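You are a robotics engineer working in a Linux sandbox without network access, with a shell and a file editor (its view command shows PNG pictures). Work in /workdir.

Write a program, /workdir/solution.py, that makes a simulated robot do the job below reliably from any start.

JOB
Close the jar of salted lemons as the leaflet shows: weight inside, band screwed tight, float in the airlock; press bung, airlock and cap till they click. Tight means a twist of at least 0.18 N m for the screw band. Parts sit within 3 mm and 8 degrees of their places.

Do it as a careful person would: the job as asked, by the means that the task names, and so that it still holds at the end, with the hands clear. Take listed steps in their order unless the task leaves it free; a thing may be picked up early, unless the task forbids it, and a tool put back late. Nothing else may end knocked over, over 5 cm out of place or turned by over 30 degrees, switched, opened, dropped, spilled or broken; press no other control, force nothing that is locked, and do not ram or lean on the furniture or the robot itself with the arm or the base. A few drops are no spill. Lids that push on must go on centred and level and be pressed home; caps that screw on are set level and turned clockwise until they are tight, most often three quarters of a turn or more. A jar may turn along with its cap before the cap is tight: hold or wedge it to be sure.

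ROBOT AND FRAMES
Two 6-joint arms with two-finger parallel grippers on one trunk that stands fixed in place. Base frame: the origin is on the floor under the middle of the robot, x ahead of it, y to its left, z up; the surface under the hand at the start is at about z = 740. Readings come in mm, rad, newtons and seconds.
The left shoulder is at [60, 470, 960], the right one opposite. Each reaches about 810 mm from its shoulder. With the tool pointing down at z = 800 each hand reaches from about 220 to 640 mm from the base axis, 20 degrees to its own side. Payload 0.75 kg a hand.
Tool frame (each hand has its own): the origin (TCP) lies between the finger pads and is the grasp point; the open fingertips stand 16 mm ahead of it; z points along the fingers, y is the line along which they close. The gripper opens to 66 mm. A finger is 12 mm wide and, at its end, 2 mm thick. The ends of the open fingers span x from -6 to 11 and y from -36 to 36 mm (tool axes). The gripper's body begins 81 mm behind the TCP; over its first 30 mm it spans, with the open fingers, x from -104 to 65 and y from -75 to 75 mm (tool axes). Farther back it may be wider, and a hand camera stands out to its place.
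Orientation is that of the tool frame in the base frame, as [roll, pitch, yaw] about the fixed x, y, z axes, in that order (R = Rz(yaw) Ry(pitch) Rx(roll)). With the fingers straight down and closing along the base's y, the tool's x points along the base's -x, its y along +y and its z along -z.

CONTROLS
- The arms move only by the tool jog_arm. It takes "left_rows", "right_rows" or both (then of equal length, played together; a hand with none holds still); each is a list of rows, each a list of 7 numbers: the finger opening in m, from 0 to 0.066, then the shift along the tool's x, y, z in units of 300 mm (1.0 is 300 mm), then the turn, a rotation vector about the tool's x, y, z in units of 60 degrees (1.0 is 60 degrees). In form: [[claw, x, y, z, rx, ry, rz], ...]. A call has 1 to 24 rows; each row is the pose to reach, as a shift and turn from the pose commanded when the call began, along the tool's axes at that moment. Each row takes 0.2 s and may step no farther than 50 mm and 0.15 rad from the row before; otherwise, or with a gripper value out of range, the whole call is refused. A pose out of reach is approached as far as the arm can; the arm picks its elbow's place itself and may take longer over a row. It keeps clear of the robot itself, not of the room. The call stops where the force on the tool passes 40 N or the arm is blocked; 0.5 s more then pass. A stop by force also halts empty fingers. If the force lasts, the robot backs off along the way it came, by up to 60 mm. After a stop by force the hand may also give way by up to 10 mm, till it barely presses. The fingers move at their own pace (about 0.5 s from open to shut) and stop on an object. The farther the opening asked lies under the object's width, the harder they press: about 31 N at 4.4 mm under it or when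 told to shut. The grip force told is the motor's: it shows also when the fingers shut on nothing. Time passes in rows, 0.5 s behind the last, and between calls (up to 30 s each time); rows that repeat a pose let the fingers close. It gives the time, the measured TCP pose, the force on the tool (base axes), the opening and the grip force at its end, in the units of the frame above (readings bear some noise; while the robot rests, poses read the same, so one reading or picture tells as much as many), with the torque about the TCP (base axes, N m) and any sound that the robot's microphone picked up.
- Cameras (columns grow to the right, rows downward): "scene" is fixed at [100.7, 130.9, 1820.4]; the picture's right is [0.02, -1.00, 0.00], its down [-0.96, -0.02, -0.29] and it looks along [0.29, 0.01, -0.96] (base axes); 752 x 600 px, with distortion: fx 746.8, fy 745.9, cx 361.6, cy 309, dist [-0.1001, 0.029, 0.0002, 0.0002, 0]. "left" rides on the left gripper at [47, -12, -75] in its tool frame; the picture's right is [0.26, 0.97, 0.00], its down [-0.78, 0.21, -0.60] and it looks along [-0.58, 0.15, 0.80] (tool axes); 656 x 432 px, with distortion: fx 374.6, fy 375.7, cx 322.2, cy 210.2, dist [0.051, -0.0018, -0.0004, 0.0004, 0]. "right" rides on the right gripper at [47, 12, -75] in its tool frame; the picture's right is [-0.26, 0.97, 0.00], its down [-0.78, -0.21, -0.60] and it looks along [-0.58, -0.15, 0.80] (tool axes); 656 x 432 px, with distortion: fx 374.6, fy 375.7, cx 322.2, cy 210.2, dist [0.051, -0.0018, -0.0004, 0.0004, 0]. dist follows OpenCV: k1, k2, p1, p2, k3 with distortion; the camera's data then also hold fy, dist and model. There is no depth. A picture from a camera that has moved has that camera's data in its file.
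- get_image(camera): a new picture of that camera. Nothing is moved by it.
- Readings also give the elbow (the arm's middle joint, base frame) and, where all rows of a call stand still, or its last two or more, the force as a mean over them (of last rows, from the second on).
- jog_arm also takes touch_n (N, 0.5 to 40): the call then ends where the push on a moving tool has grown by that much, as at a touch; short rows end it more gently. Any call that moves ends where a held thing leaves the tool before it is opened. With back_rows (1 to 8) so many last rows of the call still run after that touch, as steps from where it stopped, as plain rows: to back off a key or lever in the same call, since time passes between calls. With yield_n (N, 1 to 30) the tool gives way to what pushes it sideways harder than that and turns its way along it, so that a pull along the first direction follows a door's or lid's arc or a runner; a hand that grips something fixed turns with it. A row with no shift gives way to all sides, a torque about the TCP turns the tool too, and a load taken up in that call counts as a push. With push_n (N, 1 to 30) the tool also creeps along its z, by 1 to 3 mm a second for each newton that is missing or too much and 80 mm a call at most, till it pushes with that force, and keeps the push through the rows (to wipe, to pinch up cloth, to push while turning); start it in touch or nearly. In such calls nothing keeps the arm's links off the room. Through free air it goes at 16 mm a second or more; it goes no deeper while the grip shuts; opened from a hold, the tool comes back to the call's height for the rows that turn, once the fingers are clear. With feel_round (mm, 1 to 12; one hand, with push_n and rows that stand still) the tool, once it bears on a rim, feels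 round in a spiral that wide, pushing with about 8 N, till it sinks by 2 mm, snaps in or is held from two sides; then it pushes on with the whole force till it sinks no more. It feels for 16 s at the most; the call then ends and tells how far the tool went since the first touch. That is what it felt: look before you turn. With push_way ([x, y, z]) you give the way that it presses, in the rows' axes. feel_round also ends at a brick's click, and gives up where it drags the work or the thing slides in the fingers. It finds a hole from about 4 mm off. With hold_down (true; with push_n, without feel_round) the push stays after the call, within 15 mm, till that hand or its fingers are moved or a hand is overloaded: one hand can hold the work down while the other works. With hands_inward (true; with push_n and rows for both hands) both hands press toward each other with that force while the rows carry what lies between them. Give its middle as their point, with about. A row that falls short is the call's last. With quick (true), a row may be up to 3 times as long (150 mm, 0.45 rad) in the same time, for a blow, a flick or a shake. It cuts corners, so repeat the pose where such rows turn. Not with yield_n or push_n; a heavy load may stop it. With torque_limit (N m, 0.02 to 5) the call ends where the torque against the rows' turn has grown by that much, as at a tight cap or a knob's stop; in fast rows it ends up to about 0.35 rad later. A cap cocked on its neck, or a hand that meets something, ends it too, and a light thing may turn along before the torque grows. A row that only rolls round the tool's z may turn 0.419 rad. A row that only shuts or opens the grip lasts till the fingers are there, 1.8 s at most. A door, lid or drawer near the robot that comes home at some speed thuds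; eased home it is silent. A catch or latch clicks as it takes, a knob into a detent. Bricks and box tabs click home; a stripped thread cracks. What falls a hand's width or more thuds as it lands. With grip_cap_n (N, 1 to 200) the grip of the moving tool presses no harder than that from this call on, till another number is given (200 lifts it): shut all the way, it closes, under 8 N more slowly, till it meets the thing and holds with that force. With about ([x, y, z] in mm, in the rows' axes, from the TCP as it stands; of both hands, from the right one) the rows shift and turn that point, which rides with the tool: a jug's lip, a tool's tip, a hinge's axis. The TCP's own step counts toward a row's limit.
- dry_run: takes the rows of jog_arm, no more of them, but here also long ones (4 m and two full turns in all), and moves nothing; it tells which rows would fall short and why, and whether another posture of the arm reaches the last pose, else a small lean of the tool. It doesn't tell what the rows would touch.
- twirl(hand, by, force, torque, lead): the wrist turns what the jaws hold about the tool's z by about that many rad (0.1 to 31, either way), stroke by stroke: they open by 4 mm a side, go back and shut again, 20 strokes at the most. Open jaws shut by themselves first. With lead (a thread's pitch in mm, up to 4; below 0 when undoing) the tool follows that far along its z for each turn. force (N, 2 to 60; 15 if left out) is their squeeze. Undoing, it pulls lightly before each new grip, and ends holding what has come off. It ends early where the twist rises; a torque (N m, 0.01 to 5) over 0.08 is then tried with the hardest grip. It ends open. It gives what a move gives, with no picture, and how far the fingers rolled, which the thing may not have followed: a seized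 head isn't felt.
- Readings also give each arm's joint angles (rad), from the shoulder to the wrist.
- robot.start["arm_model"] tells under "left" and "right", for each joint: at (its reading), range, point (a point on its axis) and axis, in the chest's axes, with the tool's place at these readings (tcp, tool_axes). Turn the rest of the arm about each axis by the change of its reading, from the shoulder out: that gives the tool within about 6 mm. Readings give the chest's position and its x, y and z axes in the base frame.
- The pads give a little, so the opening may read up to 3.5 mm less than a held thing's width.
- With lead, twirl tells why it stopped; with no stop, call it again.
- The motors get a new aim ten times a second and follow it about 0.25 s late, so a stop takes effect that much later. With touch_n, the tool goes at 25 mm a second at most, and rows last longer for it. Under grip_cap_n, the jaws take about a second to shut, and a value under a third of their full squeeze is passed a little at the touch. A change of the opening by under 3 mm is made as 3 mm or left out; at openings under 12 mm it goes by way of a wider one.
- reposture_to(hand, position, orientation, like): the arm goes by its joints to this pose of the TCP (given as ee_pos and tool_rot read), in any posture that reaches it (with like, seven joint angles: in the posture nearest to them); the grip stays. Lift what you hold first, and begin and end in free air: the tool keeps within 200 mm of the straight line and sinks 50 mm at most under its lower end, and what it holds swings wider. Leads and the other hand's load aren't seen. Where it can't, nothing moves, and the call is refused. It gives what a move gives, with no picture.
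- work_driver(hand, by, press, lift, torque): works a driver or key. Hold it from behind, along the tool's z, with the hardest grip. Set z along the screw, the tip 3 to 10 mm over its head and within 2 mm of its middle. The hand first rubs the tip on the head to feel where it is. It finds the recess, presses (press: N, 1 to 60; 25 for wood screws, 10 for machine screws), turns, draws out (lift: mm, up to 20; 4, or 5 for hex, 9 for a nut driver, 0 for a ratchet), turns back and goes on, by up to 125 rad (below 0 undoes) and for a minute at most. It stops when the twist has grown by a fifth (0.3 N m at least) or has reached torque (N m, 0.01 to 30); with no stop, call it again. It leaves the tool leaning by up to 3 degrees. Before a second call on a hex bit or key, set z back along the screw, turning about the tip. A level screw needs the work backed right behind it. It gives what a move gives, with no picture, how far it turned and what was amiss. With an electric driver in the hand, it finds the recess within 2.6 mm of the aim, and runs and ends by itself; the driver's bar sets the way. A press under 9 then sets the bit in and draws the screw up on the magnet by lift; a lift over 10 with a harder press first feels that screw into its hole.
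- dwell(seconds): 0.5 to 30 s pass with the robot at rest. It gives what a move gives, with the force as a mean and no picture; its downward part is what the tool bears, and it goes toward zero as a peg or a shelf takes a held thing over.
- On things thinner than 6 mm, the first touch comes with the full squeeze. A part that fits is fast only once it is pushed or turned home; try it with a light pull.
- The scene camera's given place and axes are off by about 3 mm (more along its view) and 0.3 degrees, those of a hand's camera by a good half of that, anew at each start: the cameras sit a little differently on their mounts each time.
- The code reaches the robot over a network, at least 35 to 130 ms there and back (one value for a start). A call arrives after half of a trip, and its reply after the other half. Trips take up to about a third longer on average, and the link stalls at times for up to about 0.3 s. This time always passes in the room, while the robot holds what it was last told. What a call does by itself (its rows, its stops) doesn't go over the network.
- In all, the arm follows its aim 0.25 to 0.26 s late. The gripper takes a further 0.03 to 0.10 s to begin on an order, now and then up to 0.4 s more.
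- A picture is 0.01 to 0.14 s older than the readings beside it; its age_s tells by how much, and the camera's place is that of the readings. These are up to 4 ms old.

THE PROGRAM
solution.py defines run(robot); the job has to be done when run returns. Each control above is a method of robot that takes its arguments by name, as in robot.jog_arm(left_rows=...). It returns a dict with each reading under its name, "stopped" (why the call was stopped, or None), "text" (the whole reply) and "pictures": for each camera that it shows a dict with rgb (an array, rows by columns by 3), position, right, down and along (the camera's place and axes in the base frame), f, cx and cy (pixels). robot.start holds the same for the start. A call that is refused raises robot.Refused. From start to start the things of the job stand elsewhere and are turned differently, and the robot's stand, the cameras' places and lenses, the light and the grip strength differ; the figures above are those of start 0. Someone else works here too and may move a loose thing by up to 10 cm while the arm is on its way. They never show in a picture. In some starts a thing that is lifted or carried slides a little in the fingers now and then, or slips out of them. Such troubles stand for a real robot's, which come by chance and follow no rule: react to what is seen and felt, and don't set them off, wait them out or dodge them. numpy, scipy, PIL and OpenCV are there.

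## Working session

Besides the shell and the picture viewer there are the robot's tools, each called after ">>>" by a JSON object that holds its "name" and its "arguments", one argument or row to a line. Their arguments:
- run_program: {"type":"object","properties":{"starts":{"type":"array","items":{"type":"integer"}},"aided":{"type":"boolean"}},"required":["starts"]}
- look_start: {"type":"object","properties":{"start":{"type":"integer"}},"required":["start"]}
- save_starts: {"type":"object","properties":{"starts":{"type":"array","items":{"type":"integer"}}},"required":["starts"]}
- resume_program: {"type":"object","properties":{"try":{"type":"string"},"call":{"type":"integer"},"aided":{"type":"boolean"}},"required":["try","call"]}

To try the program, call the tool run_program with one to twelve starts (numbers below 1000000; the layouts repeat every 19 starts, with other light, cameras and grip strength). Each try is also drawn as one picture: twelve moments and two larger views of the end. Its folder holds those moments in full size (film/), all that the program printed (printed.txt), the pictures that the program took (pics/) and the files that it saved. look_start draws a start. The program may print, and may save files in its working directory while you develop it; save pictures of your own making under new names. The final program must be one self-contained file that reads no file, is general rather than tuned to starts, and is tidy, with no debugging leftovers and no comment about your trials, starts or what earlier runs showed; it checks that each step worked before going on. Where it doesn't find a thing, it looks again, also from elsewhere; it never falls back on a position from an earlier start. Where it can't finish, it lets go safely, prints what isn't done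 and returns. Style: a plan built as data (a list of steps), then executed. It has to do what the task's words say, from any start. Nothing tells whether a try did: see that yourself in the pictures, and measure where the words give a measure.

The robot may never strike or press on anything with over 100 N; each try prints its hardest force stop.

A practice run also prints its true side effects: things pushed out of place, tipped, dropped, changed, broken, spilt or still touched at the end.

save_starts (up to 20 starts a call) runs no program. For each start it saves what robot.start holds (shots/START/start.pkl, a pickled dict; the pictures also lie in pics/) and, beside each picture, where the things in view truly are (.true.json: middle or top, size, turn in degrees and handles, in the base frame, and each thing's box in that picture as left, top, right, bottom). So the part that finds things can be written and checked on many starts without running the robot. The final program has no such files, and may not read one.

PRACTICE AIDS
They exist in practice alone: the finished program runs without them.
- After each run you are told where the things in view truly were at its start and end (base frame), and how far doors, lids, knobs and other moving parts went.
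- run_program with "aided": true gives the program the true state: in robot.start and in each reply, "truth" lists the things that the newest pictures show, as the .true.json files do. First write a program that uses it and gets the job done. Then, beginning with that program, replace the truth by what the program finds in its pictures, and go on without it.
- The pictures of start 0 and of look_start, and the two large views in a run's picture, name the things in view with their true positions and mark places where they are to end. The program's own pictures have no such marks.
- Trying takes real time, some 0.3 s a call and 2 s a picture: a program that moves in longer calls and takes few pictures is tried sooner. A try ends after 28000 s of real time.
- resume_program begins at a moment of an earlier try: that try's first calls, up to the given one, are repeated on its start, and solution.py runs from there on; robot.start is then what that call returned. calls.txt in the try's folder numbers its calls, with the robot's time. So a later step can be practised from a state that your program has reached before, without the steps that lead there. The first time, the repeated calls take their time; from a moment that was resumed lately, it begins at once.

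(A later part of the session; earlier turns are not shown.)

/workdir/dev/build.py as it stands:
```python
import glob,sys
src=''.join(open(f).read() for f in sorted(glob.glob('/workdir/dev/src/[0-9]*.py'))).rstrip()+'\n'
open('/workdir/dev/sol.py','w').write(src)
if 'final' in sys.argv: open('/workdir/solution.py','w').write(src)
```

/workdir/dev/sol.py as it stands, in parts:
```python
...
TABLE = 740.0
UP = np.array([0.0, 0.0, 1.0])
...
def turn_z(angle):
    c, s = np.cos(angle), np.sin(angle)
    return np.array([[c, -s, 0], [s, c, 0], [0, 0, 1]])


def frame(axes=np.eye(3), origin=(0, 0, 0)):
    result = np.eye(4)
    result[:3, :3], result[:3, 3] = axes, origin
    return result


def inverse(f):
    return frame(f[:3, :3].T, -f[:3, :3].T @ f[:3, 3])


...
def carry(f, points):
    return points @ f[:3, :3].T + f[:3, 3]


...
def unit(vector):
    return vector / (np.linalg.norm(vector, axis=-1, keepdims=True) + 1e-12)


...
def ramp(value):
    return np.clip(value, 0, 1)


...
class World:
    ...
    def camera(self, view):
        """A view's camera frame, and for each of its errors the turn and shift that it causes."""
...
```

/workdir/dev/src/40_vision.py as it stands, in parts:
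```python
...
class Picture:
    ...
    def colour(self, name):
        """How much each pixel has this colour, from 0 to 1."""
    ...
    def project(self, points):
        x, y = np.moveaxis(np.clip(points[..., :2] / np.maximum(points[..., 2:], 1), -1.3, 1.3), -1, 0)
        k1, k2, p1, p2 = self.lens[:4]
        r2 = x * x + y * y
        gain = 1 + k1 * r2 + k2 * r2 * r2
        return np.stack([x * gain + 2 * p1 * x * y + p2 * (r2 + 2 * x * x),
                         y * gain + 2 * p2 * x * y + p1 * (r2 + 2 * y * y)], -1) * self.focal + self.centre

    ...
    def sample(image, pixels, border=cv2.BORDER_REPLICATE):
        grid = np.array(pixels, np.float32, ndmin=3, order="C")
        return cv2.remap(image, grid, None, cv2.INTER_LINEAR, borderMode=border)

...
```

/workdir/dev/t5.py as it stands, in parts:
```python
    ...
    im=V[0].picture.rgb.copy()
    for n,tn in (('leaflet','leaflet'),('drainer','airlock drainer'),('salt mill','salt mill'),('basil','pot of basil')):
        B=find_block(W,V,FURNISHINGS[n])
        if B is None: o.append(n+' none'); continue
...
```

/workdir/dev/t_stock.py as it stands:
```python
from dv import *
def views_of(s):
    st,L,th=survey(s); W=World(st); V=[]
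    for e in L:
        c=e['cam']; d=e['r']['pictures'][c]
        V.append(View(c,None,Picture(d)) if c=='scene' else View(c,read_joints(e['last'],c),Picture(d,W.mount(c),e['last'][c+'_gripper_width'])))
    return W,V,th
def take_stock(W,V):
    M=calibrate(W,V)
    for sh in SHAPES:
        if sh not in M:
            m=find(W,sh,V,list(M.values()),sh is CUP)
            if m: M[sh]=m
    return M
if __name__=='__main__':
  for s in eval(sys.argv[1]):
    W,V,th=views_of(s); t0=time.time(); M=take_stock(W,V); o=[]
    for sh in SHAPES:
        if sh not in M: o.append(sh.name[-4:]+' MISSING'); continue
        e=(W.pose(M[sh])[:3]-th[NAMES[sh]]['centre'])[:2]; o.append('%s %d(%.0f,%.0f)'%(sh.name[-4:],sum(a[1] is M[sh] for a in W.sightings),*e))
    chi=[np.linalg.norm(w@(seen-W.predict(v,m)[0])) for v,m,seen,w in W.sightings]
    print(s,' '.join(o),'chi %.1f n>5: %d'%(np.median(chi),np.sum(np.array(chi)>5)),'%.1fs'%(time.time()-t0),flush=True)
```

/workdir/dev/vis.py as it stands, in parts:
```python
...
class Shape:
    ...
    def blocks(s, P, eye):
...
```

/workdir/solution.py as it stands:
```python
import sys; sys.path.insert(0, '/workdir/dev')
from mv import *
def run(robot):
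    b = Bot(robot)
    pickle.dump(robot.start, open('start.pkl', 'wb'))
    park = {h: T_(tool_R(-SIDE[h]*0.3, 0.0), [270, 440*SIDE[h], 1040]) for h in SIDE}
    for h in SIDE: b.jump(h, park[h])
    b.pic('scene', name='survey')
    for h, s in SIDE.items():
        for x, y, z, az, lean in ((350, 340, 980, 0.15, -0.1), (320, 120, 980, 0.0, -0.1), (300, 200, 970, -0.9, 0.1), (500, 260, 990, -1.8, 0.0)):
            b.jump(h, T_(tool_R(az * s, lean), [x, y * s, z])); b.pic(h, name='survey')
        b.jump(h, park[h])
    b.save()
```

View /workdir/tmp/a.png

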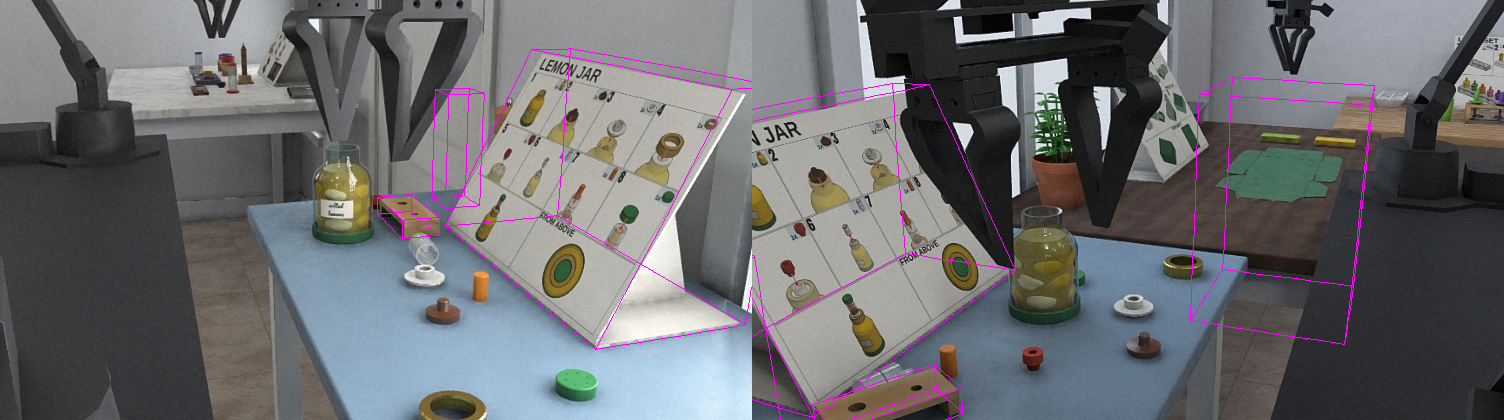

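```bash
cd /workdir/dev; cat > src/60_room.py <<'E'
# ---------------------------------------------------------------- what is in the way

# The levels at which the outline has the colour, the turns tried (degrees), the least distance from
# the robot, the margin to add, and how far the front leans back over the whole height.
Furnishing = namedtuple("Furnishing", "colour levels length width height turns nearest margin slant")
FURNISHINGS = [Furnishing("warm", (0,), 420, 193, 267, range(-30, 31, 2), 480, 2, 130),  # leaflet
               Furnishing("wood", (28,), 124, 56, 28, range(-90, 90, 3), 250, 1, 0),  # drainer
               Furnishing("wood", (12, 60, 120), 48, 48, 182, (0,), 450, 10, 0)]  # salt mill
CELL = 3.0
GRID = np.dstack(np.meshgrid(np.arange(150, 900, CELL), np.arange(-600, 600, CELL), indexing="ij"))


def level_map(world, views, colour, height):
    """The mean of a colour over the views, on a level plane."""
    total = count = 0
    for view in views:
        picture = view.picture
        points = carry(inverse(world.camera(view)[0]), np.dstack([GRID, np.full(GRID.shape[:2], TABLE + height)]))
        pixels = picture.project(points)
        shown = picture.sample(picture.uncovered, pixels / 4, cv2.BORDER_CONSTANT) * (points[..., 2] > 20)
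        total, count = total + shown * picture.sample(picture.colour(colour), pixels), count + shown
    return (total / np.maximum(count, 1.5)).astype(np.float32)


def block(place, width, length, height, margin=0.0, slant=0.0):
    """A block on the table, as rows (a, b, c, d) of the planes a x + b y + c z = d round it."""
    normals = unit(np.array([(-1, 0, slant / height), (1, 0, 0), (0, 1, 0), (0, -1, 0), UP])) @ place[:3, :3].T
    points = np.array([(-width, 0, 0), (width, 0, 0), (0, length, 0), (0, -length, 0), (0, 0, 2 * height)]) / 2
    return np.c_[normals, (normals * carry(place, points)).sum(1) + margin]


def find_block(world, views, thing):
    """The block that a furnishing takes up, or None if it doesn't show."""
    tint = np.min([level_map(world, views, thing.colour, level) for level in thing.levels], axis=0)
    span = int(np.hypot(thing.length, thing.width) / 2 / CELL) + 6
    around = np.dstack(np.mgrid[-span:span + 1, -span:span + 1]) * CELL
    most, place = 0.3, None
    for angle in np.radians(thing.turns):
        outside = (np.abs(around @ turn_z(angle)[:2, :2]) - [thing.width / 2, thing.length / 2]).max(2)
        rim = -outside * np.exp(-(outside / 7) ** 2)
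        kernel = sum(sign * part / part.sum() for sign, part in ((1, ramp(rim)), (-1, ramp(-rim)), (0.3, outside < 0)))
        score = cv2.filter2D(tint, -1, kernel, borderType=cv2.BORDER_REPLICATE) * (GRID[..., 0] > thing.nearest)
        if score.max() > most:
            most, place = score.max(), frame(turn_z(angle), [*GRID.reshape(-1, 2)[score.argmax()], TABLE])
    if place is None:
        return None
    return block(place, thing.width, thing.length, thing.height, thing.margin, thing.slant)


class Room:
    """The table top and the furnishings on and beside it."""

    def __init__(self, world, views):
        table = level_map(world, views, "table", 0)
        on_top = cv2.morphologyEx((table > 0.3).astype(np.uint8), cv2.MORPH_CLOSE, np.ones((33, 33), np.uint8))
        self.inland = cv2.distanceTransform(np.pad(on_top, 1), cv2.DIST_L2, 3)[1:-1, 1:-1] * CELL
        middle = (np.abs(GRID[:, 0, 0] - 420) < 80)
        off_top = (np.median(on_top[middle], axis=0) < 0.5) & (GRID[0, :, 1] < -200)
        edge = GRID[0, off_top, 1].max(initial=-600)
        plant = block(frame(origin=[650, edge - 250, TABLE]), 400, 400, 255)
        found = [find_block(world, views, thing) for thing in FURNISHINGS]
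        self.blocks = [plant] + [planes for planes in found if planes is not None]

    def distance(self, points, parts):
        """Distance of each point from the furnishings and from the parts, given as (shape, pose)."""
        distances = [(points @ planes[:, :3].T - planes[:, 3]).max(-1) for planes in self.blocks]
        for shape, pose in parts:
            along = (points - pose[:3]) @ pose[3:]
            off_axis = np.linalg.norm(points - pose[:3] - along[..., None] * pose[3:], axis=-1)
            for radius, low, high in shape.bulk:
                gaps = np.array([off_axis - radius, np.abs(along + (shape.height - low - high) / 2) - (high - low) / 2])
                distances.append(np.linalg.norm(np.maximum(gaps, 0), axis=0) + np.minimum(gaps.max(0), 0))
        return np.min(distances, axis=0)


E
python - <<'E'
p='t5.py'; s=open(p).read()
s=s.replace("for n,tn in (('leaflet','leaflet'),('drainer','airlock drainer'),('salt mill','salt mill'),('basil','pot of basil')):","R=Room(W,V); o.append('wall y %.0f basil %s'%(R.blocks[0][2,3],th['pot of basil']['centre'][:2] if 'pot of basil' in th else None))\n    for i,(n,tn) in enumerate((('leaflet','leaflet'),('drainer','airlock drainer'),('salt mill','salt mill'))):").replace("FURNISHINGS[n]","FURNISHINGS[i]")
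open(p,'w').write(s)
E
python build.py; (python t5.py "range(19,28)" > /tmp/a.txt &  python t5.py "range(28,38)" > /tmp/b.txt; wait); cat /tmp/a.txt /tmp/b.txt
```

```text
19 wall y -341 basil [645.0, -450.0] leaflet [-2.  2.] 1 drainer [-5. -2.] 3 salt mill [-5.  1.]  1.6s
20 wall y -458 basil [745.0, -550.0] leaflet [1. 1.] 1 drainer [-2. -2.] -1 salt mill none 1.3s
21 wall y -452 basil [695.0, -550.0] leaflet [ 3. -1.] 0 drainer [-2. -1.] 0 salt mill none 1.2s
22 wall y -395 basil [645.0, -500.0] leaflet [-1.  1.] 1 drainer [-4. -1.] 3 salt mill [-13.   2.]  1.2s
23 wall y -395 basil [645.0, -500.0] leaflet [1. 0.] 0 drainer [-4. -1.] 3 salt mill [-4.  2.]  1.2s
24 wall y -443 basil [645.0, -550.0] leaflet [-1. -2.] -1 drainer [-2. -0.] 0 salt mill [1. 3.]  1.2s
25 wall y -392 basil [695.0, -500.0] leaflet [ 2. -1.] 0 drainer [-3. -2.] 3 salt mill [-6. -2.]  1.2s
26 wall y -392 basil [695.0, -500.0] leaflet [0. 1.] 0 drainer [-2.  0.] 2 salt mill none 1.2s
27 wall y -440 basil [645.0, -550.0] leaflet [-1.  0.] 0 drainer [-2. -4.] 3 salt mill [4. 5.]  1.3s
28 wall y -443 basil [645.0, -550.0] leaflet [ 1. -1.] -1 drainer [-0.  0.] 0 salt mill [-6. -3.]  1.5s
29 wall y -401 basil [695.0, -500.0] leaflet [ 0. -1.] 0 drainer [-2.  1.] 0 salt mill [10.  1.]  1.3s
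30 wall y -392 basil [645.0, -500.0] leaflet [2. 1.] 1 drainer [-3. -1.] 0 salt mill [-9.  2.]  1.3s
31 wall y -353 basil [595.0, -450.0] leaflet [ 0. -1.] -1 drainer [-7. -4.] -1 salt mill [56. 53.]  1.2s
32 wall y -395 basil [595.0, -500.0] leaflet [ 1. -2.] 1 drainer [-3.  1.] 0 salt mill [-3.  1.]  1.2s
33 wall y -344 basil [595.0, -450.0] leaflet [-2.  2.] 0 drainer [-1. -0.] 1 salt mill [-3.  1.]  1.3s
34 wall y -494 basil [595.0, -600.0] leaflet [2. 1.] -1 drainer [-3.  0.] 1 salt mill [-6. -2.]  1.2s
35 wall y -389 basil [595.0, -500.0] leaflet [ 2. -1.] 0 drainer [-4. -1.] 3 salt mill [-16.  -1.]  1.2s
36 wall y -389 basil [695.0, -500.0] leaflet [1. 1.] 1 drainer [-3. -1.] 0 salt mill [12.  8.]  1.3s
37 wall y -491 basil [645.0, -600.0] leaflet [ 0. -1.] 0 drainer [-1. -0.] 0 salt mill [5. 3.]  1.2s
```

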